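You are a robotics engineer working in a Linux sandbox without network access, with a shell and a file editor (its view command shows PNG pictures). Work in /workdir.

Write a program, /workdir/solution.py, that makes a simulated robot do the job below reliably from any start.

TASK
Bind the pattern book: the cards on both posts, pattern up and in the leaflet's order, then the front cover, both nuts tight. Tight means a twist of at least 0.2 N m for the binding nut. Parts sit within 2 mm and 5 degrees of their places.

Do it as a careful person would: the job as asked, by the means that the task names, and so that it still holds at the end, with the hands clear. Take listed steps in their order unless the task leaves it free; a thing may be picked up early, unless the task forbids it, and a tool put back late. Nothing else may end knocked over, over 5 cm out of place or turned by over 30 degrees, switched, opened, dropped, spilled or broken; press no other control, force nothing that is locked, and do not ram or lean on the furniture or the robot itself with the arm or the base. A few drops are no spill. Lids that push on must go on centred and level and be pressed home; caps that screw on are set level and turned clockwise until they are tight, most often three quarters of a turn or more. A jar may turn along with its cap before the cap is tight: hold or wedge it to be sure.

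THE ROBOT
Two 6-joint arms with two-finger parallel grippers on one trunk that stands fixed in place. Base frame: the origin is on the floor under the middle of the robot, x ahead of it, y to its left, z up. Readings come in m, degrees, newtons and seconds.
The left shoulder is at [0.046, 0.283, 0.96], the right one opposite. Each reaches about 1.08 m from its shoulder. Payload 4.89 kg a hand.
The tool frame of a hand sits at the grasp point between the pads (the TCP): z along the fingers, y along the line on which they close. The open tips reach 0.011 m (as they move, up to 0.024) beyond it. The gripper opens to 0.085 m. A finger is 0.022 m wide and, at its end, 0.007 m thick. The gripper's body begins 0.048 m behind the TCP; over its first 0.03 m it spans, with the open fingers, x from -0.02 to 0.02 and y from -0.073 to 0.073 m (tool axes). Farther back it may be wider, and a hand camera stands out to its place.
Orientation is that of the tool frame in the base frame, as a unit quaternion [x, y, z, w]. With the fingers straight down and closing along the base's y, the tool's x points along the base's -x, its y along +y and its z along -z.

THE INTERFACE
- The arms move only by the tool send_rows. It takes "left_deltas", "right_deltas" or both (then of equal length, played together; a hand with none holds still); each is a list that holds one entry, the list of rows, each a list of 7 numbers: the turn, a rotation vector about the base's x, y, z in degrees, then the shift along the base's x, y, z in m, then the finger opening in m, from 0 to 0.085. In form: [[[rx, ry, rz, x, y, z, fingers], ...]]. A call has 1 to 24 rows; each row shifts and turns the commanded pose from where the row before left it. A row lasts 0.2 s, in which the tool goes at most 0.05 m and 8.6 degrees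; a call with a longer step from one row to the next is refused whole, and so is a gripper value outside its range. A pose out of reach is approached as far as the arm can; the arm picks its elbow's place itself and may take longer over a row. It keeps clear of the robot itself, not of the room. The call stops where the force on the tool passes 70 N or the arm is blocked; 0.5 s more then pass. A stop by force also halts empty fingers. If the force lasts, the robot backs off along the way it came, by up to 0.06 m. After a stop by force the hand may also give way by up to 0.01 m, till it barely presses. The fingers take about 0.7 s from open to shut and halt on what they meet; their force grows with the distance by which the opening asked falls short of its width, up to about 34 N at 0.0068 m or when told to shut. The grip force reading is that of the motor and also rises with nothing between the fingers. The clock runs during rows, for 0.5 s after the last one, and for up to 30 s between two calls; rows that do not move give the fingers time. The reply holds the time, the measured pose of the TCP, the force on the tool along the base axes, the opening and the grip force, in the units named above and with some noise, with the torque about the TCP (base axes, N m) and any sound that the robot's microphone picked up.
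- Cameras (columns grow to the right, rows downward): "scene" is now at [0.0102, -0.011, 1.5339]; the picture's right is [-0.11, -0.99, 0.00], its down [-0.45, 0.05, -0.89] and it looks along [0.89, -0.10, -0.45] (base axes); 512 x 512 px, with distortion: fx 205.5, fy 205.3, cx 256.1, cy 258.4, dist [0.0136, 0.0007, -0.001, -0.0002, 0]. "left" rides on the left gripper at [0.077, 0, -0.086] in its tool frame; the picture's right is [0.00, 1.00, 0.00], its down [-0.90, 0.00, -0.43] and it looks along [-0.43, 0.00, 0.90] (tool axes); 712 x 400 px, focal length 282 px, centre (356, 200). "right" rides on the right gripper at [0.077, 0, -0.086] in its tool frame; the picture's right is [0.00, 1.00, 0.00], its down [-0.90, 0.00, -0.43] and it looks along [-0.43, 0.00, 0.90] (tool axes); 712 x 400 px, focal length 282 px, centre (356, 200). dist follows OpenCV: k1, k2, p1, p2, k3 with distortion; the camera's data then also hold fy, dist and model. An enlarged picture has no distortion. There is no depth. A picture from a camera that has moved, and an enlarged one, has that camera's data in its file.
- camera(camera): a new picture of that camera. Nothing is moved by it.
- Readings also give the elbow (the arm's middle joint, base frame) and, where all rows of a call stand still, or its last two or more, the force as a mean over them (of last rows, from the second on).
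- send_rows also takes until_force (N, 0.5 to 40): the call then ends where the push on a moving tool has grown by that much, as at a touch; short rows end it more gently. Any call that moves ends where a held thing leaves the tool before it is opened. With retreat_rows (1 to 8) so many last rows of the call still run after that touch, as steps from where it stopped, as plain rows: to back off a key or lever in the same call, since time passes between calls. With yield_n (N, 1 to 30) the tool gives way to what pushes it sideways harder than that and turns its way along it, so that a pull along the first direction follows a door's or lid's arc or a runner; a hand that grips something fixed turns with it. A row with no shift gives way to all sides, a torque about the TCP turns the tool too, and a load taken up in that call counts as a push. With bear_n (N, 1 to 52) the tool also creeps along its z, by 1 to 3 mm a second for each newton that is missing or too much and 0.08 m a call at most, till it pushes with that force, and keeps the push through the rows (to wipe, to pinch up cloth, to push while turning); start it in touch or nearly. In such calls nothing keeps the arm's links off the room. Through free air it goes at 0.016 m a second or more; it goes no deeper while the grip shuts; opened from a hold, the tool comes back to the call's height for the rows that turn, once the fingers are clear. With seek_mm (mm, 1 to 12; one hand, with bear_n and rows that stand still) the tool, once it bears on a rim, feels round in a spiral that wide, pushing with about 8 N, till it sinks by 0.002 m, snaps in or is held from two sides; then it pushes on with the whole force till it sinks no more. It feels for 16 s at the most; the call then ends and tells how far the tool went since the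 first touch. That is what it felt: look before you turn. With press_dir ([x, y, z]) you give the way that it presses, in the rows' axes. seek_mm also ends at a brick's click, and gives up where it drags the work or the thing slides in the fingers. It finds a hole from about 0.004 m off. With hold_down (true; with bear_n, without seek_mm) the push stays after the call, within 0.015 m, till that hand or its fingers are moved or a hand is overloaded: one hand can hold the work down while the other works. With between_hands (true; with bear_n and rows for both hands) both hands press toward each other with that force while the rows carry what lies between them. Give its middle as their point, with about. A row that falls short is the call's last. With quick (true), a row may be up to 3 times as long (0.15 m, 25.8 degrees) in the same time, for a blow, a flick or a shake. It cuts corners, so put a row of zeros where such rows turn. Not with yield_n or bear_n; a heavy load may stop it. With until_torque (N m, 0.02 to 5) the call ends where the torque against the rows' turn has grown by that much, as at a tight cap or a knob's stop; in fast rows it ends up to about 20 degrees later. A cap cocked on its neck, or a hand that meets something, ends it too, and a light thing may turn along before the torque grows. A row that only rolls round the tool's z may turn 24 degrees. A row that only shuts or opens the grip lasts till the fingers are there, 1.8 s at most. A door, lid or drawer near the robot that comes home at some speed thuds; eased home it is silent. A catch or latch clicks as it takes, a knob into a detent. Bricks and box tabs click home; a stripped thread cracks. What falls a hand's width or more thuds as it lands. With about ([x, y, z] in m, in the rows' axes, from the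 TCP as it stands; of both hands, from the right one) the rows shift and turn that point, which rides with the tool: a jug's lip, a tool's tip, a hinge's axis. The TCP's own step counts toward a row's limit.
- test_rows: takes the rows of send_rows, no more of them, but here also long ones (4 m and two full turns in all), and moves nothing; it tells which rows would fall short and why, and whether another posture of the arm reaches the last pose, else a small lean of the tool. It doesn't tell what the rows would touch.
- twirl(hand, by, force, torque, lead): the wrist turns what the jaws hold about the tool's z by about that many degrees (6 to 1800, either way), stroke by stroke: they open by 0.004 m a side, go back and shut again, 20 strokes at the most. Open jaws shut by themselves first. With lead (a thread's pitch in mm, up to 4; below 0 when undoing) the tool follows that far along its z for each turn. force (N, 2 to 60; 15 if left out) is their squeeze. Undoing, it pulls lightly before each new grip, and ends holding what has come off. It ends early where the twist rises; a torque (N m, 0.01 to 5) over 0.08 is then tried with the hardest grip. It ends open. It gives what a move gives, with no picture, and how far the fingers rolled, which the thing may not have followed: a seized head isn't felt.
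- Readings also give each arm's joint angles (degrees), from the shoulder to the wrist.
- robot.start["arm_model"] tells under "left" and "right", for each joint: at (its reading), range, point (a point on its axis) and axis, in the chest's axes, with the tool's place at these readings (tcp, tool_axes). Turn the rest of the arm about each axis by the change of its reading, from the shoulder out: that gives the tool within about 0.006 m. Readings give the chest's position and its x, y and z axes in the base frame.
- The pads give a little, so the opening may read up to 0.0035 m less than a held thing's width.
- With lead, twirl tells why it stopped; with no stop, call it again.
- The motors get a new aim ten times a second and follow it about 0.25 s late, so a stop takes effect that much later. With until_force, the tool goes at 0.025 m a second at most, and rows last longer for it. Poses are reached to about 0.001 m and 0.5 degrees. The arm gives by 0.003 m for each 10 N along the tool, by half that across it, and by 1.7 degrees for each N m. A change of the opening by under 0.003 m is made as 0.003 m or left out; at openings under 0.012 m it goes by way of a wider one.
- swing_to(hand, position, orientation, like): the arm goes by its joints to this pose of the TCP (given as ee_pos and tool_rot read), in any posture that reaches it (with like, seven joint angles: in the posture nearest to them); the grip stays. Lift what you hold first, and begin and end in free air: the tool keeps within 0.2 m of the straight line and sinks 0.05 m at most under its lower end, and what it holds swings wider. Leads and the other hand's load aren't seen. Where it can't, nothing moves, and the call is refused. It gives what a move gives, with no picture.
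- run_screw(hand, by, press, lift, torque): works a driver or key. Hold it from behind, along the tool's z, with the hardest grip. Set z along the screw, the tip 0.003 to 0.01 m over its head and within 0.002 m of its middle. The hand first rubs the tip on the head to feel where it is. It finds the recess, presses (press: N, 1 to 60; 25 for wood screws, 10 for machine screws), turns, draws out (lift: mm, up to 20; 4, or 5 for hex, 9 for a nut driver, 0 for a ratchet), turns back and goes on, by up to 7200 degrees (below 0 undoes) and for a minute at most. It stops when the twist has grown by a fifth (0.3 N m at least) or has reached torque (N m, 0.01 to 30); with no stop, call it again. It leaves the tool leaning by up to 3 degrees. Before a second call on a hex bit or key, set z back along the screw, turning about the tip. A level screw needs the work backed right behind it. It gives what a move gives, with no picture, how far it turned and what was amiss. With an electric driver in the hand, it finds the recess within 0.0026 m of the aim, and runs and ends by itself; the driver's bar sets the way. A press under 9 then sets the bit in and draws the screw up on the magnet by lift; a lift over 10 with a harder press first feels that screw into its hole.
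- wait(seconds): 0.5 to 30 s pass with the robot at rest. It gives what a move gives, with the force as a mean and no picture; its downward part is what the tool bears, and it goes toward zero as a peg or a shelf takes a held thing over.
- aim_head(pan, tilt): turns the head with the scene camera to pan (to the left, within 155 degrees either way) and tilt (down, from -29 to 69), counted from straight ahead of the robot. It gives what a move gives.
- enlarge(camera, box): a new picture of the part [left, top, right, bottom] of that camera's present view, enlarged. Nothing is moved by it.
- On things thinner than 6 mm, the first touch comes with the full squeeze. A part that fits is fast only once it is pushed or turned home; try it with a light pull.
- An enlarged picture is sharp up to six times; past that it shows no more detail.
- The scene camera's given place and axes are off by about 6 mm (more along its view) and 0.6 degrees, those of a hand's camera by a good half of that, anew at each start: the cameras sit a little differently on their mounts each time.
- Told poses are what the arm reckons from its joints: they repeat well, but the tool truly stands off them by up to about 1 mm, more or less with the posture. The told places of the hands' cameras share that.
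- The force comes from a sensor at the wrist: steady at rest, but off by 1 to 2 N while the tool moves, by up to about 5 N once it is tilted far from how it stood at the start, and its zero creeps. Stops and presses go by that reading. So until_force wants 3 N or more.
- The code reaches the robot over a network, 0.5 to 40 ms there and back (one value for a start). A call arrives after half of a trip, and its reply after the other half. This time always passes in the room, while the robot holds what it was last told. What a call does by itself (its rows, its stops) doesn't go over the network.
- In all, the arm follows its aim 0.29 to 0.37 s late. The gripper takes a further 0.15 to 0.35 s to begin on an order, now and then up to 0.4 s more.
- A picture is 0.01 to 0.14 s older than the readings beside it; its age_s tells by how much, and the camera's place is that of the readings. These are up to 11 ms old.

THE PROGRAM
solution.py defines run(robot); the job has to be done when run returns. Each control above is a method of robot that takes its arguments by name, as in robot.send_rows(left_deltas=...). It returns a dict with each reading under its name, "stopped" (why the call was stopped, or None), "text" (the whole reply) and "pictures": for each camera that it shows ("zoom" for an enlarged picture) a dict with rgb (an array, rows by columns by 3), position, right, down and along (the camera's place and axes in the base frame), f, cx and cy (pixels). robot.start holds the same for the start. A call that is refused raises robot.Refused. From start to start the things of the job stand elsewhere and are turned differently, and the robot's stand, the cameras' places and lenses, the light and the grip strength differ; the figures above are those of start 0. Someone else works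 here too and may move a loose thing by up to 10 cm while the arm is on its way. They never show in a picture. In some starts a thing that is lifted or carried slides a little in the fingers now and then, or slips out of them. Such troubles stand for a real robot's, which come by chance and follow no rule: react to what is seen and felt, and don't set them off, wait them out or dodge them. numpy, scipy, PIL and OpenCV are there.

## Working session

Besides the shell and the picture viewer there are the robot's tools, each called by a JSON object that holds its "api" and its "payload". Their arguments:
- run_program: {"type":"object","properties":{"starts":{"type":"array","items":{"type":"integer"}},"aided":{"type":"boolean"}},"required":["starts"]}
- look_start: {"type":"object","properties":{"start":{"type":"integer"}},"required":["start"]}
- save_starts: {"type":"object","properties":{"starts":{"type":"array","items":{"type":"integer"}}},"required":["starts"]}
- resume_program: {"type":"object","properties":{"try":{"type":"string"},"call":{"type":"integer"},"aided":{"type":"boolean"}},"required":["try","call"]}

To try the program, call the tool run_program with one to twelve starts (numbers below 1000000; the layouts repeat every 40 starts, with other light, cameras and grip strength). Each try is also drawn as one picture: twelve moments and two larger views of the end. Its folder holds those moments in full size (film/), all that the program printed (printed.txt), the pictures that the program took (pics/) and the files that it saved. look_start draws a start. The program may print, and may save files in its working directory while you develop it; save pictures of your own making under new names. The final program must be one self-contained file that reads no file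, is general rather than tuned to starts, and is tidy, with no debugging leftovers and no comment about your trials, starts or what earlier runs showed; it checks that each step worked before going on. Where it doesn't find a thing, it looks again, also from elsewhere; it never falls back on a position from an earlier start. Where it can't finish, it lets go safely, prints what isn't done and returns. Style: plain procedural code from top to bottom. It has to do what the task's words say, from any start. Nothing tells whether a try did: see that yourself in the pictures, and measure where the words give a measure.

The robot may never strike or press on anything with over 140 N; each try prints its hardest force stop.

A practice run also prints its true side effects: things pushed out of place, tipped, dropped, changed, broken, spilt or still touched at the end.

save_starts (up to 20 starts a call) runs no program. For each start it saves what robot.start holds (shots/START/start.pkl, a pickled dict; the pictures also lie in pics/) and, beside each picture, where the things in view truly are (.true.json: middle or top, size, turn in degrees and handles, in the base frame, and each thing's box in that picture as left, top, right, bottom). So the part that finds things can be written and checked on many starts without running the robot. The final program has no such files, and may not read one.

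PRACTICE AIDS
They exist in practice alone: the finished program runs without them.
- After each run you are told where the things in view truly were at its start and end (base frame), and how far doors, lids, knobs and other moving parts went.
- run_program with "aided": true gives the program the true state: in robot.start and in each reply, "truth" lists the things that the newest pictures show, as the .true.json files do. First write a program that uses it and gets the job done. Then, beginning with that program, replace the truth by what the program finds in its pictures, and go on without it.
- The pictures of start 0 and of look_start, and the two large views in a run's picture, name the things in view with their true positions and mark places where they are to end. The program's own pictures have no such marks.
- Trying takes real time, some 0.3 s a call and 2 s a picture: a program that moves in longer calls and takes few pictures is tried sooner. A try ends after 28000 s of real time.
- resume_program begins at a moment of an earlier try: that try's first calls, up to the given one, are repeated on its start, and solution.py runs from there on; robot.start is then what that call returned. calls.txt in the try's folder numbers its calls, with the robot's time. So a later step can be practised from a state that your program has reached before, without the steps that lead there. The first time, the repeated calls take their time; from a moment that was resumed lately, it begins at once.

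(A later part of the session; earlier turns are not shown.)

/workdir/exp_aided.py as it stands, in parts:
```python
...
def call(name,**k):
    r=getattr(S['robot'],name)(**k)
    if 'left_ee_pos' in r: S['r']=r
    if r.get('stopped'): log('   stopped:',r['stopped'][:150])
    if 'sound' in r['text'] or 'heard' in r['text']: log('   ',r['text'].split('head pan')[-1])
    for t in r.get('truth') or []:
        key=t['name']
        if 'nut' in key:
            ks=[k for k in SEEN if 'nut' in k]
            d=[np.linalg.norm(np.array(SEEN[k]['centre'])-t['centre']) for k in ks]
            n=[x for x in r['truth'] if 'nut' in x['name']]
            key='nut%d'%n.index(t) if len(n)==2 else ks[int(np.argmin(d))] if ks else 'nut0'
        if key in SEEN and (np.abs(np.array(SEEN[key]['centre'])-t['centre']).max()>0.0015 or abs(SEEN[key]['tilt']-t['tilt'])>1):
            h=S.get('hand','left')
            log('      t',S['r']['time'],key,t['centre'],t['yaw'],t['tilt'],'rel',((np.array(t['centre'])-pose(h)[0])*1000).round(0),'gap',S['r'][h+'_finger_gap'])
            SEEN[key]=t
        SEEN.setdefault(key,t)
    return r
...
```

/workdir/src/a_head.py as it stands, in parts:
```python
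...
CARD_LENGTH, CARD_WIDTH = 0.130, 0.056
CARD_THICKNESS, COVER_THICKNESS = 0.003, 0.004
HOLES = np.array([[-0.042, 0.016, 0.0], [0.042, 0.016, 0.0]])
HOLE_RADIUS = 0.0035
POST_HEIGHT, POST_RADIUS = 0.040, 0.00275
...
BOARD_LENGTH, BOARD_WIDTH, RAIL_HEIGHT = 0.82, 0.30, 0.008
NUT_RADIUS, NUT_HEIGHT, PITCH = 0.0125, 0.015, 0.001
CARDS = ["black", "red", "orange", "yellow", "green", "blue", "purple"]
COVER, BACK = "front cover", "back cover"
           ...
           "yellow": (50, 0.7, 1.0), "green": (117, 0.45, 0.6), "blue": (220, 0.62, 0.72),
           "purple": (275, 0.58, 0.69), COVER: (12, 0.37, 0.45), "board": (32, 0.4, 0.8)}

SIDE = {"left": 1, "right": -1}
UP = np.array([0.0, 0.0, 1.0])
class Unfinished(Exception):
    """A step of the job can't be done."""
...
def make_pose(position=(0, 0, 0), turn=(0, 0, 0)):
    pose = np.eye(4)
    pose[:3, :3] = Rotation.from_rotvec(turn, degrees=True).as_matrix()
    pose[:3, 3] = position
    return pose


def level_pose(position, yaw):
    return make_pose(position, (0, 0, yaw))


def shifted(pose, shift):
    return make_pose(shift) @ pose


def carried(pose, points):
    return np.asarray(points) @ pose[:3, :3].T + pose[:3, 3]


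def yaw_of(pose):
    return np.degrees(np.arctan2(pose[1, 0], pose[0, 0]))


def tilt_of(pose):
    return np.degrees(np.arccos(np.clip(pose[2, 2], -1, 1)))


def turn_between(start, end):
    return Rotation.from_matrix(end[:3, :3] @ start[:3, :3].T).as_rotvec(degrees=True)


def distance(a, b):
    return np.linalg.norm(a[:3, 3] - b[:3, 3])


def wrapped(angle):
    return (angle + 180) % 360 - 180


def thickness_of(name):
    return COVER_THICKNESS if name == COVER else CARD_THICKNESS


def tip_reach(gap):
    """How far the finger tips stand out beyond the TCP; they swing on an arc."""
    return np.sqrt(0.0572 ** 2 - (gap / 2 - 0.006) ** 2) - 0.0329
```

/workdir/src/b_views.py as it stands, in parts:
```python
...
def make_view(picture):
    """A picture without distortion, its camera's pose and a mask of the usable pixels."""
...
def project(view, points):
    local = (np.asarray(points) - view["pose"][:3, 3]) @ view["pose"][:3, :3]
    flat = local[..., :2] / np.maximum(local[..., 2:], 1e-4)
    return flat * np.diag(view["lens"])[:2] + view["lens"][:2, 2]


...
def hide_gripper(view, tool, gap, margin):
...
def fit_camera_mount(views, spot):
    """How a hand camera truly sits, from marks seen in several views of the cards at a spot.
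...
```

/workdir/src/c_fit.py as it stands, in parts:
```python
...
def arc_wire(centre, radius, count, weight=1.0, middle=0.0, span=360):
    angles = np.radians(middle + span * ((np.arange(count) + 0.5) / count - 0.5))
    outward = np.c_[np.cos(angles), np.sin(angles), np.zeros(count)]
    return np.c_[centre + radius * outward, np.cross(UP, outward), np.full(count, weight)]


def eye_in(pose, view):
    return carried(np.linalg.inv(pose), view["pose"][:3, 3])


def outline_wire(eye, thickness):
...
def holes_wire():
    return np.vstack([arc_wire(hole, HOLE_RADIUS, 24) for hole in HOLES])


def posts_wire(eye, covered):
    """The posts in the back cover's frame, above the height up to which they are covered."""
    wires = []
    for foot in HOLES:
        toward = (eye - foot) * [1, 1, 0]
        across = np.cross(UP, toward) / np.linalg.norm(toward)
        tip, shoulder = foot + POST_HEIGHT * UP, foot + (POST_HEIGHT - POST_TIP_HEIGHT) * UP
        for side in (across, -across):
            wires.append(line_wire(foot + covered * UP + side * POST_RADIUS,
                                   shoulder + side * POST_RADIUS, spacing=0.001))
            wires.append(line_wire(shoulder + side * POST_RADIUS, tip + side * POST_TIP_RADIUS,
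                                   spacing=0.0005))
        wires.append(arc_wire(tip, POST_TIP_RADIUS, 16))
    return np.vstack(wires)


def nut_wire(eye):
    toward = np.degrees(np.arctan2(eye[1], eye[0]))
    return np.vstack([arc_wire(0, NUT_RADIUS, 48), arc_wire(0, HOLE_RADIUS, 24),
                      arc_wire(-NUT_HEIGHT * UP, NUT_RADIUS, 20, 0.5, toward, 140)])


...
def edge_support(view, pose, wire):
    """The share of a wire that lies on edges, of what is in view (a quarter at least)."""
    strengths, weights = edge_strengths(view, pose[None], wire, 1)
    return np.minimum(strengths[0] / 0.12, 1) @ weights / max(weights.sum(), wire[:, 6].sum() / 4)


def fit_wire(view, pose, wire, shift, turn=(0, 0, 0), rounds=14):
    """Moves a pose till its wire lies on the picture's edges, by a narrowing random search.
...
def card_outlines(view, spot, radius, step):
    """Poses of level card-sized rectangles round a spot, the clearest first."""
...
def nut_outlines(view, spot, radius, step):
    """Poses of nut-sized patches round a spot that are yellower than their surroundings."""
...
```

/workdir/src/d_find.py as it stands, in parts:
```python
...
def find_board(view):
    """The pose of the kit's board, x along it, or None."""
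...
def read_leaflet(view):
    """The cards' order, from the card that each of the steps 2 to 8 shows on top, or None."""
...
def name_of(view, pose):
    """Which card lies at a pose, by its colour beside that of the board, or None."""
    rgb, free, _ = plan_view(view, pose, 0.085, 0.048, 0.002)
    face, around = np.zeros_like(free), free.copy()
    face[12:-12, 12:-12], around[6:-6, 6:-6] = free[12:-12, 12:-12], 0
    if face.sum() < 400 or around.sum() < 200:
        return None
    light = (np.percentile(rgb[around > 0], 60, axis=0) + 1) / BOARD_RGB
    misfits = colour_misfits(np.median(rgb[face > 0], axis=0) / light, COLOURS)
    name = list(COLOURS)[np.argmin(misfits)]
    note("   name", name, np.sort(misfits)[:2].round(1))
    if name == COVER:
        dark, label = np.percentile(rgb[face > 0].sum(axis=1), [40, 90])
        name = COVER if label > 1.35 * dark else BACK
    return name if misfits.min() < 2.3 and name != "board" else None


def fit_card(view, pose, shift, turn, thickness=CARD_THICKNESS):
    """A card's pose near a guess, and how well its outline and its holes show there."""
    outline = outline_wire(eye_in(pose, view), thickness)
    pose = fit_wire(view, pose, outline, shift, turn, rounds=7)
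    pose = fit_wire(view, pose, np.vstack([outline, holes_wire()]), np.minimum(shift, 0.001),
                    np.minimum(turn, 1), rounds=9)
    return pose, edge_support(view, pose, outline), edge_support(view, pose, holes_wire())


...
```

View /workdir/pics/m.png

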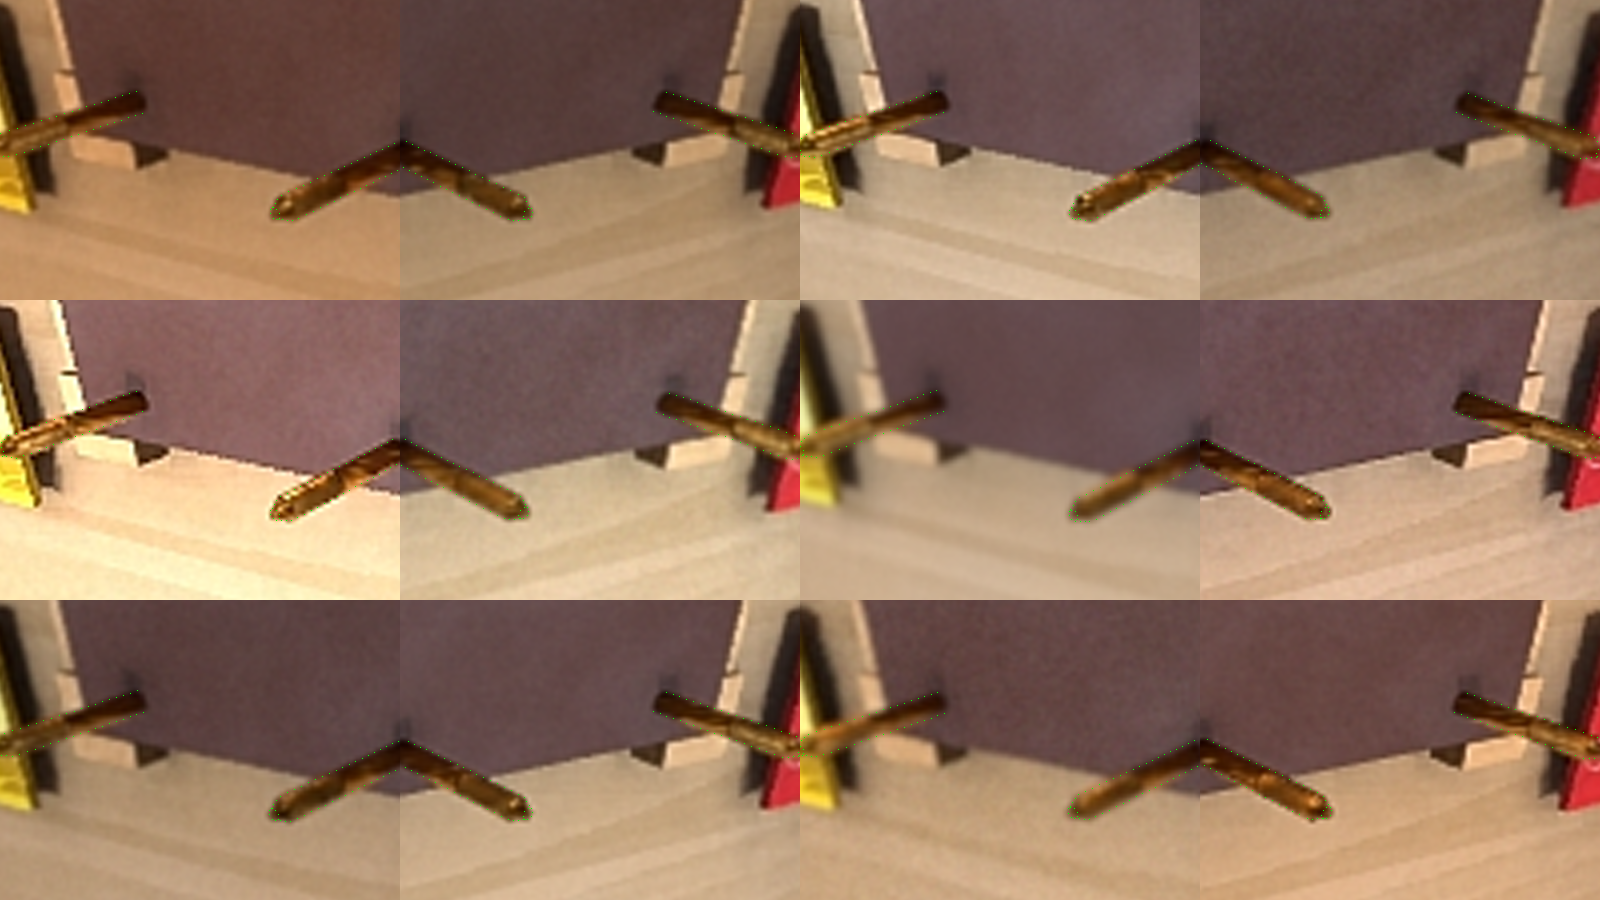

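```bash
cd /workdir && python3 - <<'E'
s=open('src/d_find.py').read()
a=s.index('def fit_card')
s=s[:a].replace('''    note("   name", name, np.sort(misfits)[:2].round(1))\n''','')+'''def fit_card(view, pose, shift, turn):
    """A card's pose near a guess, or None if its outline and its holes don't show there."""
    outline = outline_wire(eye_in(pose, view), CARD_THICKNESS)
    pose = fit_wire(view, pose, outline, shift, turn, rounds=10)
    pose = fit_wire(view, pose, np.vstack([outline, holes_wire()]), np.minimum(shift, 0.001),
                    np.minimum(turn, 1), rounds=10)
    sides, holes = edge_support(view, pose, outline), edge_support(view, pose, holes_wire())
    note("   card", pose[:3, 3].round(4), round(yaw_of(pose), 1), round(tilt_of(pose), 1), sides.round(2), holes.round(2))
    return pose if sides > 0.7 and holes > 0.3 and sides + holes > 1.25 else None


def find_cards(view, spot, radius):
    """The poses of the cards that lie round a spot, by name."""
    cards = {}
    for pose in card_outlines(view, spot, radius, 0.002):
        name = name_of(view, pose)
        if name and name not in cards:
            fits = [fit_card(view, pose @ level_pose(0, yaw), (0.002, 0.002, 0.004), (3, 3, 2))
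                    for yaw in (0, 180)]
            fits = [fit for fit in fits if fit is not None]
            if fits:
                cards[name] = max(fits, key=lambda fit: edge_support(view, fit, holes_wire()))
    return cards


def fit_nut(view, pose, shift, turn=(0, 0, 0), least=0.8):
    """A nut's pose near a guess, or None if its rim and its bore don't show there."""
    pose = fit_wire(view, pose, nut_wire(eye_in(pose, view)), shift, turn)
    rim, bore = (edge_support(view, pose, arc_wire(0, r, 40)) for r in (NUT_RADIUS, HOLE_RADIUS))
    note("   nut", pose[:3, 3].round(4), round(tilt_of(pose), 1), rim.round(2), bore.round(2))
    return pose if rim > 0.45 and bore > least else None


def find_nuts(view, spot, radius):
    fits = [fit_nut(view, pose, (0.003, 0.003, 0.001))
            for pose in nut_outlines(view, spot, radius, 0.0015)]
    return [pose for pose in fits if pose is not None]


def fit_book(view, book, level, feet):
    """The back cover's pose near a guess, by its bare posts and the stack on it, or None."""
    eye = eye_in(book, view)
    posts, top = posts_wire(eye, feet, level), outline_wire(eye - level * UP, 0)
    top[:, 2], top[:, 6] = level, 0.2
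    book = fit_wire(view, book, np.vstack([posts, top]), (0.0015, 0.0015, 0.001), (0, 0, 0.7))
    note("   book", book[:3, 3].round(4), round(yaw_of(book), 2), edge_support(view, book, posts).round(2))
    return book if edge_support(view, book, posts) > 0.45 else None
'''
open('src/d_find.py','w').write(s)
s=open('src/c_fit.py').read()
s=s.replace("def posts_wire(eye, covered):","def posts_wire(eye, feet, covered):").replace("for foot in HOLES:","for foot in feet:")
open('src/c_fit.py','w').write(s)
s=open('src/a_head.py').read()
s=s.replace('''SIDE = {''','''STACK_HEIGHT = len(CARDS) * CARD_THICKNESS + COVER_THICKNESS

# The robot and its grips: the opening asked before and while it holds a thing.
CARD_OPENING, CARD_GRIP = 0.066, 0.052
NUT_OPENING, NUT_GRIP = 0.038, 0.022
WIDE_OPEN, FINGER_WIDTH = 0.085, 0.022
TIGHT_TWISTS = (0.30, 0.27, 0.25, 0.23)
SIDE = {''').replace('''"board": (32, 0.4, 0.8)}

STACK''','''"board": (32, 0.4, 0.8)}
STACK''')
s=s.replace('''def shifted(pose, shift):
    return make_pose(shift) @ pose
''','''def shifted(pose, shift):
    return make_pose(shift) @ pose


def raised(pose, height):
    return shifted(pose, height * UP)


def levelled(pose):
    return level_pose(pose[:3, 3], yaw_of(pose))
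''')
open('src/a_head.py','w').write(s)
E
cat > src/e_move.py <<'E'


# ---------------------------------------------------------------- moving the arms
# The rig is a dict of all that is known: the robot, its last reading, the things' poses.

def tool_pose(position, heading, lean=0, roll=0):
    """Fingers down; at heading 0 the camera faces ahead. A lean brings the wrist its way."""
    return level_pose(position, heading) @ np.diag([-1, 1, -1, 1]) @ make_pose(0, (roll, -lean, 0))


def heading_of(tool):
    return np.degrees(np.arctan2(-tool[0, 1], tool[1, 1]))


def grip_pose(gap, depth, heading, lean, along=0):
    """The tool in a thing's frame, when the finger tips' lowest corner is so deep in it."""
    tips = (along, 0, FINGER_WIDTH / 2 * np.sin(np.radians(abs(lean))) - depth)
    return tool_pose(tips, heading, lean) @ make_pose((0, 0, -tip_reach(gap)))


def lowest_tip(tool, gap):
    corners = itertools.product((-FINGER_WIDTH / 2, FINGER_WIDTH / 2), (-gap / 2, gap / 2),
                                [tip_reach(gap)])
    return carried(tool, list(corners))[:, 2].min()


def shoulder_of(hand):
    return np.array([0.06, 0.42 * SIDE[hand], 0.96])


def reach_margin(hand, tool):
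    """How much farther the arm could stretch at a pose; below 0 it doesn't get there."""
    wrist = tool[:3, 3] - 0.242 * tool[:3, 2] - shoulder_of(hand)
    swing = np.arctan2(wrist[1], wrist[0]) + SIDE[hand] * np.arcsin(0.134 / np.hypot(*wrist[:2]))
    if not abs(heading_of(tool) - np.degrees(swing)) < 165:
        return -1
    ahead = np.array([np.cos(swing), np.sin(swing), 0])
    link = np.cross(tool[:3, 2], np.cross(UP, ahead))
    joint = wrist - 0.1 * link * np.sign(link @ ahead) / np.linalg.norm(link)
    return 0.817 - np.hypot(joint @ ahead, joint[2])


def tool_of(rig):
    hand, reading = rig["hand"], rig["reading"]
    turn = Rotation.from_quat(reading[hand + "_tool_rot"]).as_rotvec(degrees=True)
    return make_pose(reading[hand + "_ee_pos"], turn)


def sensed(rig, what):
    return rig["reading"][f"{rig['hand']}_{what}"]


def rows_along(poses, gap):
    return [[*turn_between(a, b), *(b - a)[:3, 3], gap] for a, b in zip(poses, poses[1:])]


def still_row(gap):
    return [0, 0, 0, 0, 0, 0, gap]


def send(rig, rows, **options):
    """Plays rows on the working hand; tells whether they were stopped."""
    for first in range(0, len(rows), 24):
        part = np.array(rows[first:first + 24], float).tolist()
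        rig["gap"] = part[-1][6]
        rig["reading"] = rig["robot"].send_rows(**{rig["hand"] + "_deltas": [part]}, **options)
        if rig["reading"]["stopped"]:
            return True
    return False


def path_between(start, end, pace):
    """Poses along a straight line; the heading never goes round behind, where the wrist ends."""
    headings = heading_of(start), heading_of(end)
    leans = [level_pose(0, -heading) @ pose for heading, pose in zip(headings, (start, end))]
    lean = turn_between(*leans)
    turn = abs(headings[1] - headings[0]) + np.linalg.norm(lean)
    path = []
    for share in np.linspace(0, 1, 2 + int(max(distance(start, end) / pace, turn / 8))):
        pose = level_pose(0, np.interp(share, (0, 1), headings)) @ make_pose(0, share * lean)
        pose = pose @ leans[0]
        pose[:3, 3] = (1 - share) * start[:3, 3] + share * end[:3, 3]
        path.append(pose)
    return path


def move(rig, goal, gap=None, pace=0.045):
    gap = rig["gap"] if gap is None else gap
    rows = rows_along(path_between(tool_of(rig), goal, pace), gap)
    if send(rig, rows + [still_row(gap)]):
        raise Unfinished(f"the {rig['hand']} arm was stopped: {rig['reading']['stopped']}")


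def settle(rig, goal, within=0.0005):
    """Takes out what is left of the way to a pose."""
    for _ in range(4):
        miss = (goal - tool_of(rig))[:3, 3]
        if np.abs(miss * [1, 1, 0.5]).max() < within:
            return
        move(rig, shifted(tool_of(rig), 0.6 * miss))
    if distance(goal, tool_of(rig)) > 0.002:
        raise Unfinished(f"the {rig['hand']} arm doesn't get to its place")


def lower(rig, depth, force, pace=0.003):
    """Goes straight down; tells whether a touch ended it."""
    count = 1 + int(abs(depth) / pace)
    return send(rig, [[0, 0, 0, 0, 0, -depth / count, rig["gap"]]] * count, until_force=force)


def rise(rig, height):
    """Goes straight up till the finger tips are at a height."""
    way = height - lowest_tip(tool_of(rig), sensed(rig, "finger_gap"))
    if way > 0.001:
        move(rig, raised(tool_of(rig), way), pace=0.02)


def set_gap(rig, gap):
    send(rig, [still_row(gap)])


def park(rig):
    move(rig, tool_pose((0.5, 0.45 * SIDE[rig["hand"]], 1.0), 0), WIDE_OPEN)


def use_hand(rig, hand):
    if hand != rig["hand"]:
        park(rig)
        rig["hand"], rig["gap"] = hand, WIDE_OPEN


def clear_height(rig):
    """Above the posts, with room for a thing that hangs low in the fingers."""
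    return rig["height"] + POST_HEIGHT + 0.012


def holds(rig):
    return sensed(rig, "finger_gap") > rig["gap"] + 0.0015


def pick_up(rig, tool, opening, grip, width):
    """Takes the thing that the tool grips at this pose, and lifts it clear of the posts."""
    above = raised(tool, 0.022)
    move(rig, raised(tool, max(0.022, clear_height(rig) - lowest_tip(tool, opening))), opening)
    move(rig, above, pace=0.02)
    settle(rig, above, 0.0008)
    if lower(rig, (tool_of(rig) - tool)[2, 3], 4):
        tool = raised(tool_of(rig), tip_reach(width) - tip_reach(opening) + 0.0005)
        move(rig, tool)
        settle(rig, tool)
    set_gap(rig, grip)
    rig["taken"] = tool_of(rig)
    note("gripped", sensed(rig, "finger_gap"), sensed(rig, "grip_force"), sensed(rig, "wrist_force"))
    if abs(sensed(rig, "finger_gap") - width) > 0.002:
        rig["taken"] = None
        raise Unfinished("the fingers didn't close on the thing")
    rise(rig, clear_height(rig))


def check_hold(rig):
    if not holds(rig):
        raise Unfinished("the thing slipped out of the fingers")


def release(rig):
    rig["taken"] = None
    set_gap(rig, min(WIDE_OPEN, sensed(rig, "finger_gap") + 0.011))
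    rise(rig, clear_height(rig))


def lay_down(rig, tool):
    """Puts the held thing down where the tool has about this pose, feeling for the support."""
    rise(rig, clear_height(rig))
    move(rig, raised(tool, clear_height(rig) - lowest_tip(tool, rig["gap"])))
    move(rig, raised(tool, 0.015), pace=0.02)
    lower(rig, 0.018, 3, pace=0.002)
    release(rig)


def let_go(rig):
    """After a mishap: lays back what is held, and takes the hand clear."""
    for _ in range(3):
        try:
            if rig["taken"] is not None and holds(rig):
                tool, rig["taken"] = rig["taken"], None
                lay_down(rig, tool)
            else:
                release(rig)
            return
        except Unfinished as mishap:
            print(mishap)
E
cat > src/f_look.py <<'E'


# ---------------------------------------------------------------- looking

def camera_on_tool(rig):
    """The working hand's camera as the robot tells it: its view, and its pose on the tool."""
    view = make_view(rig["robot"].start["pictures"][rig["hand"]])
    return view, np.linalg.inv(tool_of({**rig, "reading": rig["robot"].start})) @ view["told"]


def look(rig, points=None):
    """A picture by the working hand's camera, enlarged round some points if they are given."""
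    hand, tool, mount = rig["hand"], tool_of(rig), rig["mounts"].get(rig["hand"])
    if points is None:
        view = make_view(rig["robot"].camera(camera=hand)["pictures"][hand])
    else:
        whole, camera = camera_on_tool(rig)
        pixels = project({**whole, "pose": tool @ camera @ mount}, points)
        size = np.array(whole["rgb"].shape[1::-1])
        half = size / 2 * np.clip((np.ptp(pixels, axis=0) / size).max(), 0.25, 1)
        middle = np.clip((pixels.min(axis=0) + pixels.max(axis=0)) / 2, half, size - half)
        box = np.round(np.r_[middle - half, middle + half]).astype(int).tolist()
        view = make_view(rig["robot"].enlarge(camera=hand, box=box)["pictures"]["zoom"])
    if mount is not None:
        view["pose"] = view["told"] @ mount
    hide_gripper(view, tool, sensed(rig, "finger_gap"), 0.005 if mount is None else 0.001)
    return view


def space_round(pose, half_x, half_y, height=0):
    return carried(pose, list(itertools.product((-half_x, half_x), (-half_y, half_y), (0, height))))


def aim_at(rig, spot, tool, span):
    """Brings the camera within a span of a spot, with the tool turned as given."""
    camera = camera_on_tool(rig)[1][:3, 3]
    tool = shifted(tool, spot - carried(tool, camera + span * np.array([-0.26, 0, 0.966])))
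    tool = raised(tool, max(0, clear_height(rig) + 0.01 - lowest_tip(tool, WIDE_OPEN)))
    for _ in range(60):
        if reach_margin(rig["hand"], tool) < 0.008:
            tool = shifted(tool, 0.006 * (shoulder_of(rig["hand"]) - tool[:3, 3]) * [1, 1, 0])
    move(rig, tool, WIDE_OPEN)


def views_around(rig, near):
    """Pictures from above, each with its spot: first near a place, then of the whole bench."""
    places = [(x, y, 0) for y in (0, -0.2, 0.15) for x in (0, -0.27, 0.27)]
    spots = carried(rig["board"], places)
    spots = sorted(spots, key=lambda spot: np.linalg.norm(spot - near))
    for spot, turn in [(near, 0), (near, 90)] + [(spot, t) for t in (0, 90) for spot in spots]:
        spot = np.array([*spot[:2], rig["height"]])
        use_hand(rig, max(SIDE, key=lambda hand: SIDE[hand] * spot[1] + 0.2 * (hand == rig["hand"])))
        aim_at(rig, spot, tool_pose(0, -SIDE[rig["hand"]] * turn), 0.27)
        yield look(rig), spot


def look_at_bench(rig):
    """Finds the kit's board with the head's camera, and reads the leaflet."""
    robot, board, order = rig["robot"], None, None
    lens = robot.start["pictures"]["scene"]
    for pan, width in ((0, 0.85), (0, 0.6), (15, 0.7), (-15, 0.7), (35, 0.85), (-35, 0.85)):
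        robot.aim_head(pan=pan, tilt=40)
        half = width * lens["f"]
        box = [lens["cx"] - half, lens["cy"] - half, lens["cx"] + half, lens["cy"] + half]
        view = make_view(robot.enlarge(camera="scene", box=box)["pictures"]["zoom"])
        board = find_board(view) if board is None else board
        order = order or read_leaflet(view)
        if order and board is not None:
            rig["board"], rig["height"] = board, board[2, 3] + RAIL_HEIGHT + CARD_THICKNESS
            return order
    raise Unfinished("the leaflet can't be read" if order is None else "the kit isn't found")


def survey(rig):
    """Looks at the working hand's half of the kit from five sides: for its camera's true
    seat, the height of the cards and their places."""
    side = SIDE[rig["hand"]]
    sights = [(0.22, 90, 25, 0, 0.24), (0.20, 0, 15, 0, 0.20), (0.12, 0, 0, 25, 0.22),
              (0.27, 0, 0, 0, 0.28), (0.17, -90, 0, 0, 0.17)]
    views = []
    for farther in (0.01, 0.04, -0.01):
        for out, turn, lean, roll, span in sights:
            spot = carried(rig["board"], (-side * out, 0, 0))
            spot[2] = rig["height"]
            aim_at(rig, spot, tool_pose(0, -side * turn, lean, side * roll), span + farther)
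            views.append(look(rig))
        spot = np.array([*carried(rig["board"], (-side * 0.2, 0, 0))[:2], rig["height"]])
        fit = fit_camera_mount(views, spot)
        if fit is not None:
            rig["mounts"][rig["hand"]], rig["height"] = fit
            views[-2]["pose"], spot[2] = views[-2]["told"] @ fit[0], fit[1]
            rig["cards"].update(find_cards(views[-2], spot, 0.3))
            return
    raise Unfinished(f"the {rig['hand']} camera's pictures don't fit together")


def search_card(rig, name, near):
    for view, spot in views_around(rig, near):
        cards = find_cards(view, spot, 0.25)
        if name in cards:
            rig["cards"][name] = cards[name]
            return
    raise Unfinished(f"the {name} isn't found")


def look_at_book(rig, tool):
    aim_at(rig, rig["book"][:3, 3] + 0.02 * UP, tool, 0.17)
    return look(rig, space_round(rig["book"], 0.085, 0.048, POST_HEIGHT))


def locate_book(rig, view, level, feet):
    book = fit_book(view, rig["book"], level, feet)
    if book is not None:
        rig["book"] = book
E
cat > src/g_job.py <<'E'


# ---------------------------------------------------------------- the cards

def plan_carry(rig, start, goal):
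    """The hand and the grip, as upright as can be, that take a card to a goal, or None."""
    plans = []
    for hand, heading, lean, along in itertools.product(
            SIDE, (0, 180), range(-10, 26, 5), (0, -0.01, 0.01, -0.02, 0.02)):
        grip = grip_pose(CARD_WIDTH, 0.009, heading, lean, along)
        tools = [pose @ grip for pose in (levelled(start), goal)]
        tools += [raised(tool, clear_height(rig) - lowest_tip(tool, CARD_WIDTH)) for tool in tools]
        margin = min(reach_margin(hand, tool) for tool in tools)
        inward = SIDE[hand] * heading_of(tools[1]) > 0
        if margin > 0.006:
            cost = abs(lean) + 400 * abs(along) + 40 * inward + 20 * (lean < 0) - margin
            plans.append((cost, hand, grip))
    return min(plans, key=lambda plan: plan[0])[1:] if plans else None


def plan_route(rig, card, seat):
    """Hand, grip and goal of a card's next move: its seat, or free rails for the other hand."""
    plan = plan_carry(rig, card, seat)
    if plan:
        return *plan, seat
    for rails in rig["free rails"]:
        plan = plan_carry(rig, card, rails)
        if plan and plan_carry(rig, rails, seat):
            return *plan, rails
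    raise Unfinished("a card lies out of reach")


def take_card(rig, name, grip):
    """Looks at a card from close by and picks it up; tells whether it still lay as planned."""
    expected = rig["cards"][name]
    aim_at(rig, expected[:3, 3], levelled(expected) @ grip, 0.17)
    view = look(rig)
    card = fit_card(view, expected, (0.002, 0.002, 0.0015), (2, 2, 1))
    if card is None or name_of(view, card) != name:
        search_card(rig, name, expected[:3, 3])
        return False
    rig["cards"][name] = card
    note("TRUE", name, card)
    if distance(card, expected) > 0.005:
        return False
    pick_up(rig, levelled(card) @ grip, CARD_OPENING, CARD_GRIP, CARD_WIDTH)
    return True


def upright_over(rig, place, held, planned):
    """The tool's pose that brings a held thing to a place, as level as the reach allows."""
    slip = turn_between(held, planned) * [1, 1, 0]
    for share in np.linspace(0, 1, 5):
        tool = place @ make_pose(0, share * slip) @ held
        if reach_margin(rig["hand"], tool) > 0.003:
            break
    return tool


def thread_card(rig, seat, thickness, grip):
    """Brings the held card over the posts, lines its holes up with them and lowers it."""
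    tips = rig["book"][2, 3] + POST_HEIGHT
    tool = seat @ grip
    move(rig, raised(tool, clear_height(rig) - lowest_tip(tool, CARD_WIDTH)))
    for _ in range(3):
        check_hold(rig)
        guess = tool_of(rig) @ np.linalg.inv(grip)
        view = look(rig, space_round(guess, 0.075, 0.035))
        card = fit_card(view, guess, (0.002, 0.0007, 0.003), (2, 3, 1))
        if card is None:
            card = fit_card(view, guess, (0.006, 0.001, 0.006), (5, 8, 2))
        if card is None:
            raise Unfinished("the card doesn't show in the fingers")
        held = np.linalg.inv(card) @ tool_of(rig)
        note("TRUE held", card, "slid", ((held - grip)[:3, 3] * 1000).round(1), turn_between(held, grip).round(1))
        tool = upright_over(rig, raised(seat, tips + thickness + 0.004 - seat[2, 3]), held, grip)
        card = tool @ np.linalg.inv(held)
        tool = raised(tool, card[2, 3] - carried(card, HOLES)[:, 2].min())
        move(rig, raised(tool, max(0, (tool_of(rig) - tool)[2, 3])))
        move(rig, tool, pace=0.01)
        settle(rig, tool)
        check_hold(rig)
        note("TRUE aligned", seat)
        lowest = min(lowest_tip(tool_of(rig), CARD_WIDTH),
                     carried(tool_of(rig) @ np.linalg.inv(held), HOLES)[:, 2].min() - thickness)
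        start = tool_of(rig)
        touched = lower(rig, lowest - (seat[2, 3] - thickness + 0.002), 6)
        note("lowered", touched, round((start - tool_of(rig))[2, 3], 4), sensed(rig, "wrist_force"))
        if not touched or (start - tool_of(rig))[2, 3] > 0.009:
            release(rig)
            return
        rise(rig, clear_height(rig))
    raise Unfinished("the card doesn't go onto the posts")


def press_home(rig, seat, grip):
    """Pushes a card that hangs on the posts down, with shut fingers between its holes."""
    tool = seat @ grip
    tool = shifted(tool, carried(seat, HOLES.mean(axis=0)) - carried(tool, (0, 0, tip_reach(0))))
    move(rig, raised(tool, clear_height(rig) - lowest_tip(tool, 0)), 0)
    lower(rig, clear_height(rig) - seat[2, 3] + 0.001, 5)
    rise(rig, clear_height(rig))


def bind_card(rig, name, level):
    """Puts a card on the stack, which is so high by now, and sees that it lies on it."""
    thickness = thickness_of(name)
    if name not in rig["cards"]:
        search_card(rig, name, rig["book"][:3, 3])
    rails = levelled(rig["cards"][name])
    for _ in range(12):
        try:
            seat = raised(rig["book"], level + thickness)
            hand, grip, goal = plan_route(rig, rig["cards"][name], seat)
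            note("plan", name, hand, "seat" if goal is seat else "rails", grip[:3, 3].round(3), round(180 - tilt_of(grip)))
            use_hand(rig, hand)
            if goal is not seat:
                if take_card(rig, name, grip):
                    lay_down(rig, goal @ grip)
                    rig["cards"][name] = goal
                continue
            view = look_at_book(rig, seat @ grip)
            if name_of(view, seat) == name:
                card = fit_card(view, seat, (0.001, 0.001, 0.003), (2, 2, 1))
                if card is not None and distance(card, seat) < 0.003 and tilt_of(card) < 4:
                    note("TRUE", name, card, "seated", ((card - seat)[:3, 3] * 1000).round(1))
                    rig["free rails"].append(rails)
                    return
                if card is not None:
                    press_home(rig, seat, grip)
                    continue
            locate_book(rig, view, level, HOLES)
            if take_card(rig, name, grip):
                thread_card(rig, raised(rig["book"], level + thickness), thickness, grip)
        except Unfinished as mishap:
            print(f"{name}: {mishap}")
            let_go(rig)
    raise Unfinished(f"the {name} doesn't get onto the posts")


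# ---------------------------------------------------------------- the nuts

def nut_grip(heading, lean):
    return grip_pose(2 * NUT_RADIUS, NUT_HEIGHT - 0.003, heading, lean)


def plan_strokes(rig, seat):
    """Hand, lean, middle heading and half stroke that turn a nut in the fewest strokes."""
    plans = []
    for hand, lean, half in itertools.product(SIDE, range(0, 26, 5), range(40, 97, 8)):
        outward = seat[:3, 3] - shoulder_of(hand)
        heading = np.degrees(np.arctan2(outward[1], outward[0]))
        tools = [raised(seat, 0.006) @ nut_grip(heading + turn, lean) for turn in (-half, 0, half)]
        tools.append(raised(seat, 0.025) @ nut_grip(heading, lean))
        margin = min(reach_margin(hand, tool) for tool in tools)
        if margin > 0.005:
            plans.append((4 * lean - half - margin, hand, lean, heading, half))
    if not plans:
        raise Unfinished("a post is out of reach")
    return min(plans)[1:]


def search_nut(rig, near):
    """The loose nut that lies nearest to a place, and the others that are seen with it."""
    for view, spot in views_around(rig, near):
        nuts = find_nuts(view, spot + (NUT_HEIGHT - RAIL_HEIGHT - CARD_THICKNESS) * UP, 0.2)
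        posts = carried(rig["book"], HOLES)
        nuts = [nut for nut in nuts if np.linalg.norm(posts - nut[:3, 3], axis=1).min() > 0.035]
        if nuts:
            return sorted(nuts, key=lambda nut: np.linalg.norm(nut[:3, 3] - near))
    raise Unfinished("no loose nut is found")


def take_nut(rig, near, heading, lean):
    """Picks up a loose nut, with the fingers turned to where there is room for them."""
    hand = rig["hand"]
    nut, *others = search_nut(rig, near)
    use_hand(rig, hand)

    def crowding(turn):
        tool = nut @ nut_grip(heading + turn, lean)
        fingers = space_round(tool, 0.013, NUT_OPENING / 2 + 0.01)
        beside = np.abs(carried(np.linalg.inv(rig["book"]), fingers)[:, :2]) - [0.08, 0.042]
        room = min([beside.max(axis=1).min()] + [
            np.linalg.norm((fingers - other[:3, 3])[:, :2], axis=1).min() - 0.018 for other in others])
        out_of_reach = reach_margin(hand, raised(tool, 0.07)) < 0.004
        return out_of_reach - min(room, 0.005) + 1e-5 * abs(turn)

    grip = nut_grip(heading + min(range(-90, 91, 15), key=crowding), lean)
    aim_at(rig, nut[:3, 3], nut @ grip, 0.15)
    nut = fit_nut(look(rig, space_round(nut, 0.025, 0.025)), nut, (0.002, 0.002, 0.001), least=0.5)
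    if nut is None:
        raise Unfinished("the nut isn't where it was seen")
    note("TRUE", "binding", nut)
    pick_up(rig, nut @ grip, NUT_OPENING, NUT_GRIP, 2 * NUT_RADIUS + 0.0005)


def start_nut(rig, seat, heading, lean, half):
    """Sets the held nut on its post and gives it its first turn."""
    grip = nut_grip(heading, lean)
    tips = rig["book"][2, 3] + POST_HEIGHT
    over = raised(seat, tips + NUT_HEIGHT + 0.003 - seat[2, 3])
    move(rig, raised(over @ grip, 0.007))
    for _ in range(3):
        check_hold(rig)
        guess = tool_of(rig) @ np.linalg.inv(grip)
        view = look(rig, space_round(guess, 0.02, 0.02, -NUT_HEIGHT))
        askew = level_pose(0, heading)
        nut = fit_nut(view, guess @ askew, (0.0015, 0.0005, 0.002), (0.5, 3, 0), least=0.3)
        if nut is None:
            raise Unfinished("the nut doesn't show in the fingers")
        held = askew @ np.linalg.inv(nut) @ tool_of(rig)
        note("TRUE held", nut, "slid", ((held - grip)[:3, 3] * 1000).round(1), turn_between(held, grip).round(1))
        tool = upright_over(rig, over, held, grip)
        move(rig, tool, pace=0.005)
        settle(rig, tool)
        note("TRUE aligned", seat)
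        lower(rig, 0.017, 3, pace=0.001)
        nut = tool_of(rig) @ np.linalg.inv(held)
        note("lowered", round(over[2, 3] - nut[2, 3], 4), sensed(rig, "wrist_force"))
        if over[2, 3] - nut[2, 3] > 0.008:
            turns = [nut @ level_pose(0, -turn) @ held for turn in np.arange(0, half + 1, 8)]
            send(rig, rows_along(turns, NUT_GRIP), until_torque=0.15)
            release(rig)
            return
        rise(rig, clear_height(rig))
    raise Unfinished("the nut doesn't go onto its post")


def turn_nut(rig, nut, heading, lean, by, pace, twist):
    """Turns the gripped nut clockwise, bearing on it lightly.

    Returns whether the twist rose by that much, and how far the fingers went."""
    start = heading_of(tool_of(rig))
    path = [raised(nut, -PITCH * turn / 360 - 0.0006 * (turn > 0)) @ nut_grip(heading - turn, lean)
            for turn in np.arange(0, by + 1, pace)]
    stopped = send(rig, rows_along(path, rig["gap"]), until_torque=twist)
    return stopped, start - heading_of(tool_of(rig))


def grip_again(rig, nut, heading, lean):
    """Opens, and takes the fingers back round the nut to a heading."""
    start = heading_of(tool_of(rig))
    turns = np.linspace(start, heading, 2 + int(abs(heading - start) / 20))
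    path = [tool_of(rig)] + [nut @ nut_grip(turn, lean) for turn in turns[1:]]
    set_gap(rig, NUT_OPENING)
    if send(rig, rows_along(path, NUT_OPENING) + [still_row(NUT_OPENING)], quick=True):
        raise Unfinished("the fingers were stopped on their way round the nut")
    settle(rig, path[-1], 0.0008)


def run_down(rig, nut, seat, heading, lean, half):
    """Turns a nut stroke by stroke till it meets the cover; the hand stays at it."""
    tool = nut @ nut_grip(heading, lean)
    move(rig, raised(tool, 0.02), NUT_OPENING)
    settle(rig, raised(tool, 0.02), 0.0008)
    if lower(rig, 0.02, 4):
        raise Unfinished("the fingers don't get round the nut")
    for _ in range(int(10 * 360 / (2 * half))):
        grip_again(rig, nut, heading + half, lean)
        set_gap(rig, NUT_GRIP)
        check_hold(rig)
        stopped, turned = turn_nut(rig, nut, heading + half, lean, 2 * half, 8, 0.12)
        nut = raised(nut, max(-PITCH * turned / 360, (seat - nut)[2, 3]))
        note("stroke", stopped, round(turned), round(nut[2, 3], 4), sensed(rig, "finger_gap"), sensed(rig, "wrist_force"), sensed(rig, "moment"))
        if stopped and (nut - seat)[2, 3] < 0.0025:
            return nut
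    raise Unfinished("the nut doesn't come down on the cover")


def tighten(rig, nut, heading, lean, half):
    """Twists a seated nut with the hardest grip, till it has twice withstood a full twist."""
    withstood = 0
    for twist in np.repeat(TIGHT_TWISTS, 2):
        grip_again(rig, nut, heading + 36, lean)
        zero = sensed(rig, "moment")[2]
        send(rig, [still_row(0)] * 3)
        check_hold(rig)
        missing = max(0.02, twist - (sensed(rig, "moment")[2] - zero))
        stopped, turned = turn_nut(rig, nut, heading + 36, lean, 72, 4, float(missing))
        note("tight", twist, round(missing, 3), stopped, round(turned), sensed(rig, "grip_force"), sensed(rig, "wrist_force"), sensed(rig, "moment"), rig["reading"]["stopped"])
        withstood += stopped
        if withstood == 2:
            set_gap(rig, NUT_OPENING)
            rise(rig, clear_height(rig))
            return
    raise Unfinished("the nut doesn't get tight")


def bind_nut(rig, foot):
    """Screws a nut onto the post with this foot, and sees that it sits on the cover."""
    tight = False
    for _ in range(9):
        try:
            seat = make_pose(carried(rig["book"], foot) + (STACK_HEIGHT + NUT_HEIGHT) * UP)
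            hand, lean, heading, half = plan_strokes(rig, seat)
            note("plan nut", hand, lean, round(heading), half)
            use_hand(rig, hand)
            view = look_at_book(rig, seat @ nut_grip(heading, lean))
            close = look(rig, space_round(seat, 0.022, 0.022, 0.008))
            nut = fit_nut(close, raised(seat, 0.003), (0.0012, 0.0012, 0.003), least=0.6)
            if nut is None:
                locate_book(rig, view, STACK_HEIGHT, [foot])
                seat = make_pose(carried(rig["book"], foot) + (STACK_HEIGHT + NUT_HEIGHT) * UP)
                take_nut(rig, seat[:3, 3] - [0.1, 0, 0], heading, lean)
                start_nut(rig, seat, heading, lean, half)
                continue
            note("TRUE", "binding", nut, "over seat", ((nut - seat)[:3, 3] * 1000).round(1))
            if tight and (nut - seat)[2, 3] < 0.0025:
                return
            nut = run_down(rig, nut, seat, heading, lean, half)
            tighten(rig, nut, heading, lean, half)
            tight = True
        except Unfinished as mishap:
            print(f"nut: {mishap}")
            let_go(rig)
    raise Unfinished("a nut doesn't get tight on its post")


# ---------------------------------------------------------------- the job

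def run(robot):
    rig = {"robot": robot, "reading": robot.start, "hand": "left", "gap": WIDE_OPEN, "taken": None,
           "height": 0, "mounts": {}, "cards": {}, "free rails": []}
    to_do = [*CARDS, COVER, "first nut", "second nut"]
    try:
        use_hand(rig, "right")
        park(rig)
        order = look_at_bench(rig)
        for hand in SIDE:
            use_hand(rig, hand)
            survey(rig)
        if BACK not in rig["cards"]:
            search_card(rig, BACK, rig["board"][:3, 3])
        rig["book"] = levelled(rig["cards"][BACK])
        rig["book"][2, 3] = rig["height"] + COVER_THICKNESS - CARD_THICKNESS
        for count, name in enumerate(order + [COVER]):
            bind_card(rig, name, count * CARD_THICKNESS)
            to_do.remove(name)
        for foot in HOLES:
            bind_nut(rig, foot)
            to_do.pop(0)
    except (Unfinished, robot.Refused) as mishap:
        print(f"Giving up: {mishap}. Not done: {', '.join(to_do)}.")
        let_go(rig)
    try:
        park(rig)
    except Unfinished as mishap:
        print(mishap)
    if not to_do:
        print("The book is bound: " + ", ".join(order) + ", front cover, both nuts tight.")
E
cat > devtail.txt <<'E'


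_LOG=open('log.txt','w'); _S={'n':0,'t':0,'truth':None}
np.set_printoptions(precision=4,suppress=True,linewidth=200)
def note(*a):
    a=list(a)
    if a and isinstance(a[0],str) and a[0].startswith('TRUE'):
        i=[k for k,x in enumerate(a) if isinstance(x,np.ndarray) and x.shape==(4,4)][0]; p=a[i]; a[i]=''
        if _S['truth']:
            T=[t for t in _S['truth'] if any(w in t['name'] for w in ('card','cover','nut'))]
            top=lambda t: np.array(t['centre'])+[0,0,t['size'][2]/2]
            if 'aligned' in a[0]:
                t=max(T,key=lambda t:t['centre'][2]); b=[x for x in T if 'back' in x['name']]
                a[i]=f"{t['name'][:6]} {t['centre']} {t['yaw']} {t['tilt']} back {[(x['centre'],x['yaw']) for x in b]}"
            else:
                t=min(T,key=lambda t:np.linalg.norm(top(t)-p[:3,3]))
                a[i]=f"{t['name'][:6]} err {((p[:3,3]-top(t))*1000).round(1)} yaw {wrapped(yaw_of(p)-t['yaw']):.1f} tilt {tilt_of(p):.1f}/{t['tilt']}"
    print(f"{_S['n']:4d} {_S['t']:6.1f}",*a,file=_LOG,flush=True)
class _Spy:
    def __init__(s,r): s.r=r; s.start=r.start; s.Refused=r.Refused; _S['truth']=r.start.get('truth')
    def __getattr__(s,k):
        def f(**kw):
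            r=getattr(s.r,k)(**kw); _S['n']+=1; _S['t']=r.get('time',_S['t'])
            if r.get('truth'): _S['truth']=r['truth']
            if r.get('stopped') and 'until' not in ''.join(kw): note('STOP',r['stopped'])
            x=r['text'].split('head pan')[-1]
            if 'sound' in x or 'heard' in x or 'microphone' in x: note('SOUND',x[-150:].replace('\n',' '))
            return r
        return f
_run=run; _print=print
def print(*a,**k):
    if 'file' not in k: note('PRINT',*a)
    _print(*a,**k)
def run(robot):
    _run(_Spy(robot))
    print('time',_S['t'])
E
cat > build.py <<'E'
import glob,sys,re
s=''.join(open(f).read() for f in sorted(glob.glob('/workdir/src/[a-z]_*.py')))
if 'final' in sys.argv: s=''.join(l for l in s.splitlines(True) if not l.lstrip().startswith('note('))
else: s+=open('/workdir/devtail.txt').read()
open('/workdir/solution.py','w').write(s); compile(s,'s','exec'); print(len(s.splitlines()),'lines')
E
sed -i 's/\[a-d\]_/[a-z]_/' dev.py; python3 build.py; python3 -m pyflakes solution.py 2>&1 | head; python3 - <<'E'
exec(open('/workdir/dev.py').read())
rig={'height':0.764,'free rails':[]}
for bx,by in ((.781,-.02),(.831,.08),(.881,-.02),(.881,.08),(.881,.18)):
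    b=np.array([bx,by,0.764]); out=[]; rig['free rails']=[]
    for n,o in dict(k=(-.05,-.165),p=(.05,.325),b=(.05,-.325),g=(-.05,.165),y=(.05,-.165),o=(-.05,.325),r=(.05,.165),c=(-.05,-.325)).items():
        c=level_pose(b+[*o,0],-90); seat=level_pose(b+[.02,0,.01],-90); t=time.time()
        h,g,goal=plan_route(rig,c,seat); rig['free rails'].append(c)
        out.append(f"{n}:{h[0]}{180-tilt_of(g):.0f}{'' if goal is seat else 'R'}/{heading_of(seat@g):.0f}")
    print(bx,by,*out,[plan_strokes(rig,make_pose(b+[.036,y,.041]))[:4:1] for y in (.042,-.042)],round(time.time()-t,2))
E
```

```text
1195 lines
python3.13: No module named pyflakes
0.781 -0.02 k:r0/90 p:l0/-90 b:r0/90 g:l0/-90 y:r0/90 o:l0/-90 r:l0/-90 c:r0/90 [('left', 0, np.float64(-27.733579200030473), 96), ('right', 0, np.float64(25.310376254776777), 96)] 0.21
0.831 0.08 k:l0/-90 p:l0/-90 b:r10/90 g:l0/-90 y:r10/90 o:l0/-90 r:l0/-90 c:r10/90 [('left', 0, np.float64(-20.267619922320385), 96), ('left', 0, np.float64(-25.33091416096593), 96)] 0.21
0.881 -0.02 k:r10/90 p:l20/-90 b:r10/90 g:r15/90 y:r10/90 o:l20/-90 r:l20/-90 c:r10/90 [('left', 10, np.float64(-24.910661414812125), 48), ('right', 10, np.float64(22.672064169530557), 72)] 0.22
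0.881 0.08 k:l5/-90 p:l0/-90 b:r0R/90 g:l0/-90 y:r15R/90 o:l0/-90 r:l0/-90 c:r0R/90 [('left', 0, np.float64(-19.173821714033704), 96), ('left', 10, np.float64(-24.02449065962134), 56)] 0.38
0.881 0.18 k:l0/-90 p:l0/-90 b:r0R/90 g:l0/-90 y:l25/-90 o:l0/-90 r:l0/-90 c:l15/-90 [('left', 0, np.float64(-13.009264200079667), 96), ('left', 0, np.float64(-18.2140408482835), 96)] 0.13
```

{"api": "run_program", "payload": {"starts": [41], "aided": true}}

```text
start 41: the program ran to its end; ended at 214 s after 124 calls; force stops 0; side effects: none; picture: runs/012_start41/film.png
truly, at the start (base frame, m): black pattern card middle [0.731, -0.085, 0.762], turned -90.0 degrees; purple pattern card middle [0.831, 0.405, 0.762], turned -90.0 degrees; blue pattern card middle [0.831, -0.245, 0.762], turned -90.0 degrees; green pattern card middle [0.731, 0.245, 0.762], turned -90.0 degrees; yellow pattern card middle [0.831, -0.085, 0.762], turned -90.0 degrees; orange pattern card middle [0.731, 0.405, 0.762], turned -90.0 degrees; red pattern card middle [0.831, 0.245, 0.762], turned -90.0 degrees; front cover middle [0.731, -0.245, 0.763], turned -90.0 degrees; binding nut middle [0.706, 0.12, 0.76], turned -90.0 degrees; binding nut middle [0.706, 0.04, 0.76], turned -90.0 degrees; kit board middle [0.781, 0.08, 0.752], turned -90.0 degrees; back cover middle [0.801, 0.08, 0.783], turned -90.0 degrees
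truly, at the end (base frame, m): black pattern card middle [0.801, 0.08, 0.766], turned -90.0 degrees; purple pattern card middle [0.831, 0.405, 0.762], turned -90.0 degrees; blue pattern card middle [0.831, -0.245, 0.762], turned -90.0 degrees; green pattern card middle [0.731, 0.245, 0.762], turned -90.0 degrees; yellow pattern card middle [0.831, -0.085, 0.762], turned -90.0 degrees; orange pattern card middle [0.731, 0.405, 0.762], turned -90.0 degrees; red pattern card middle [0.831, 0.245, 0.762], turned -90.0 degrees; front cover middle [0.731, -0.245, 0.763], turned -90.0 degrees; binding nut middle [0.706, 0.12, 0.76], turned -90.0 degrees; binding nut middle [0.706, 0.04, 0.76], turned -90.0 degrees
Giving up: the purple doesn't get onto the posts. Not done: red, orange, yellow, green, blue, purple, front cover, first nut, second nut.
time 213.6
```

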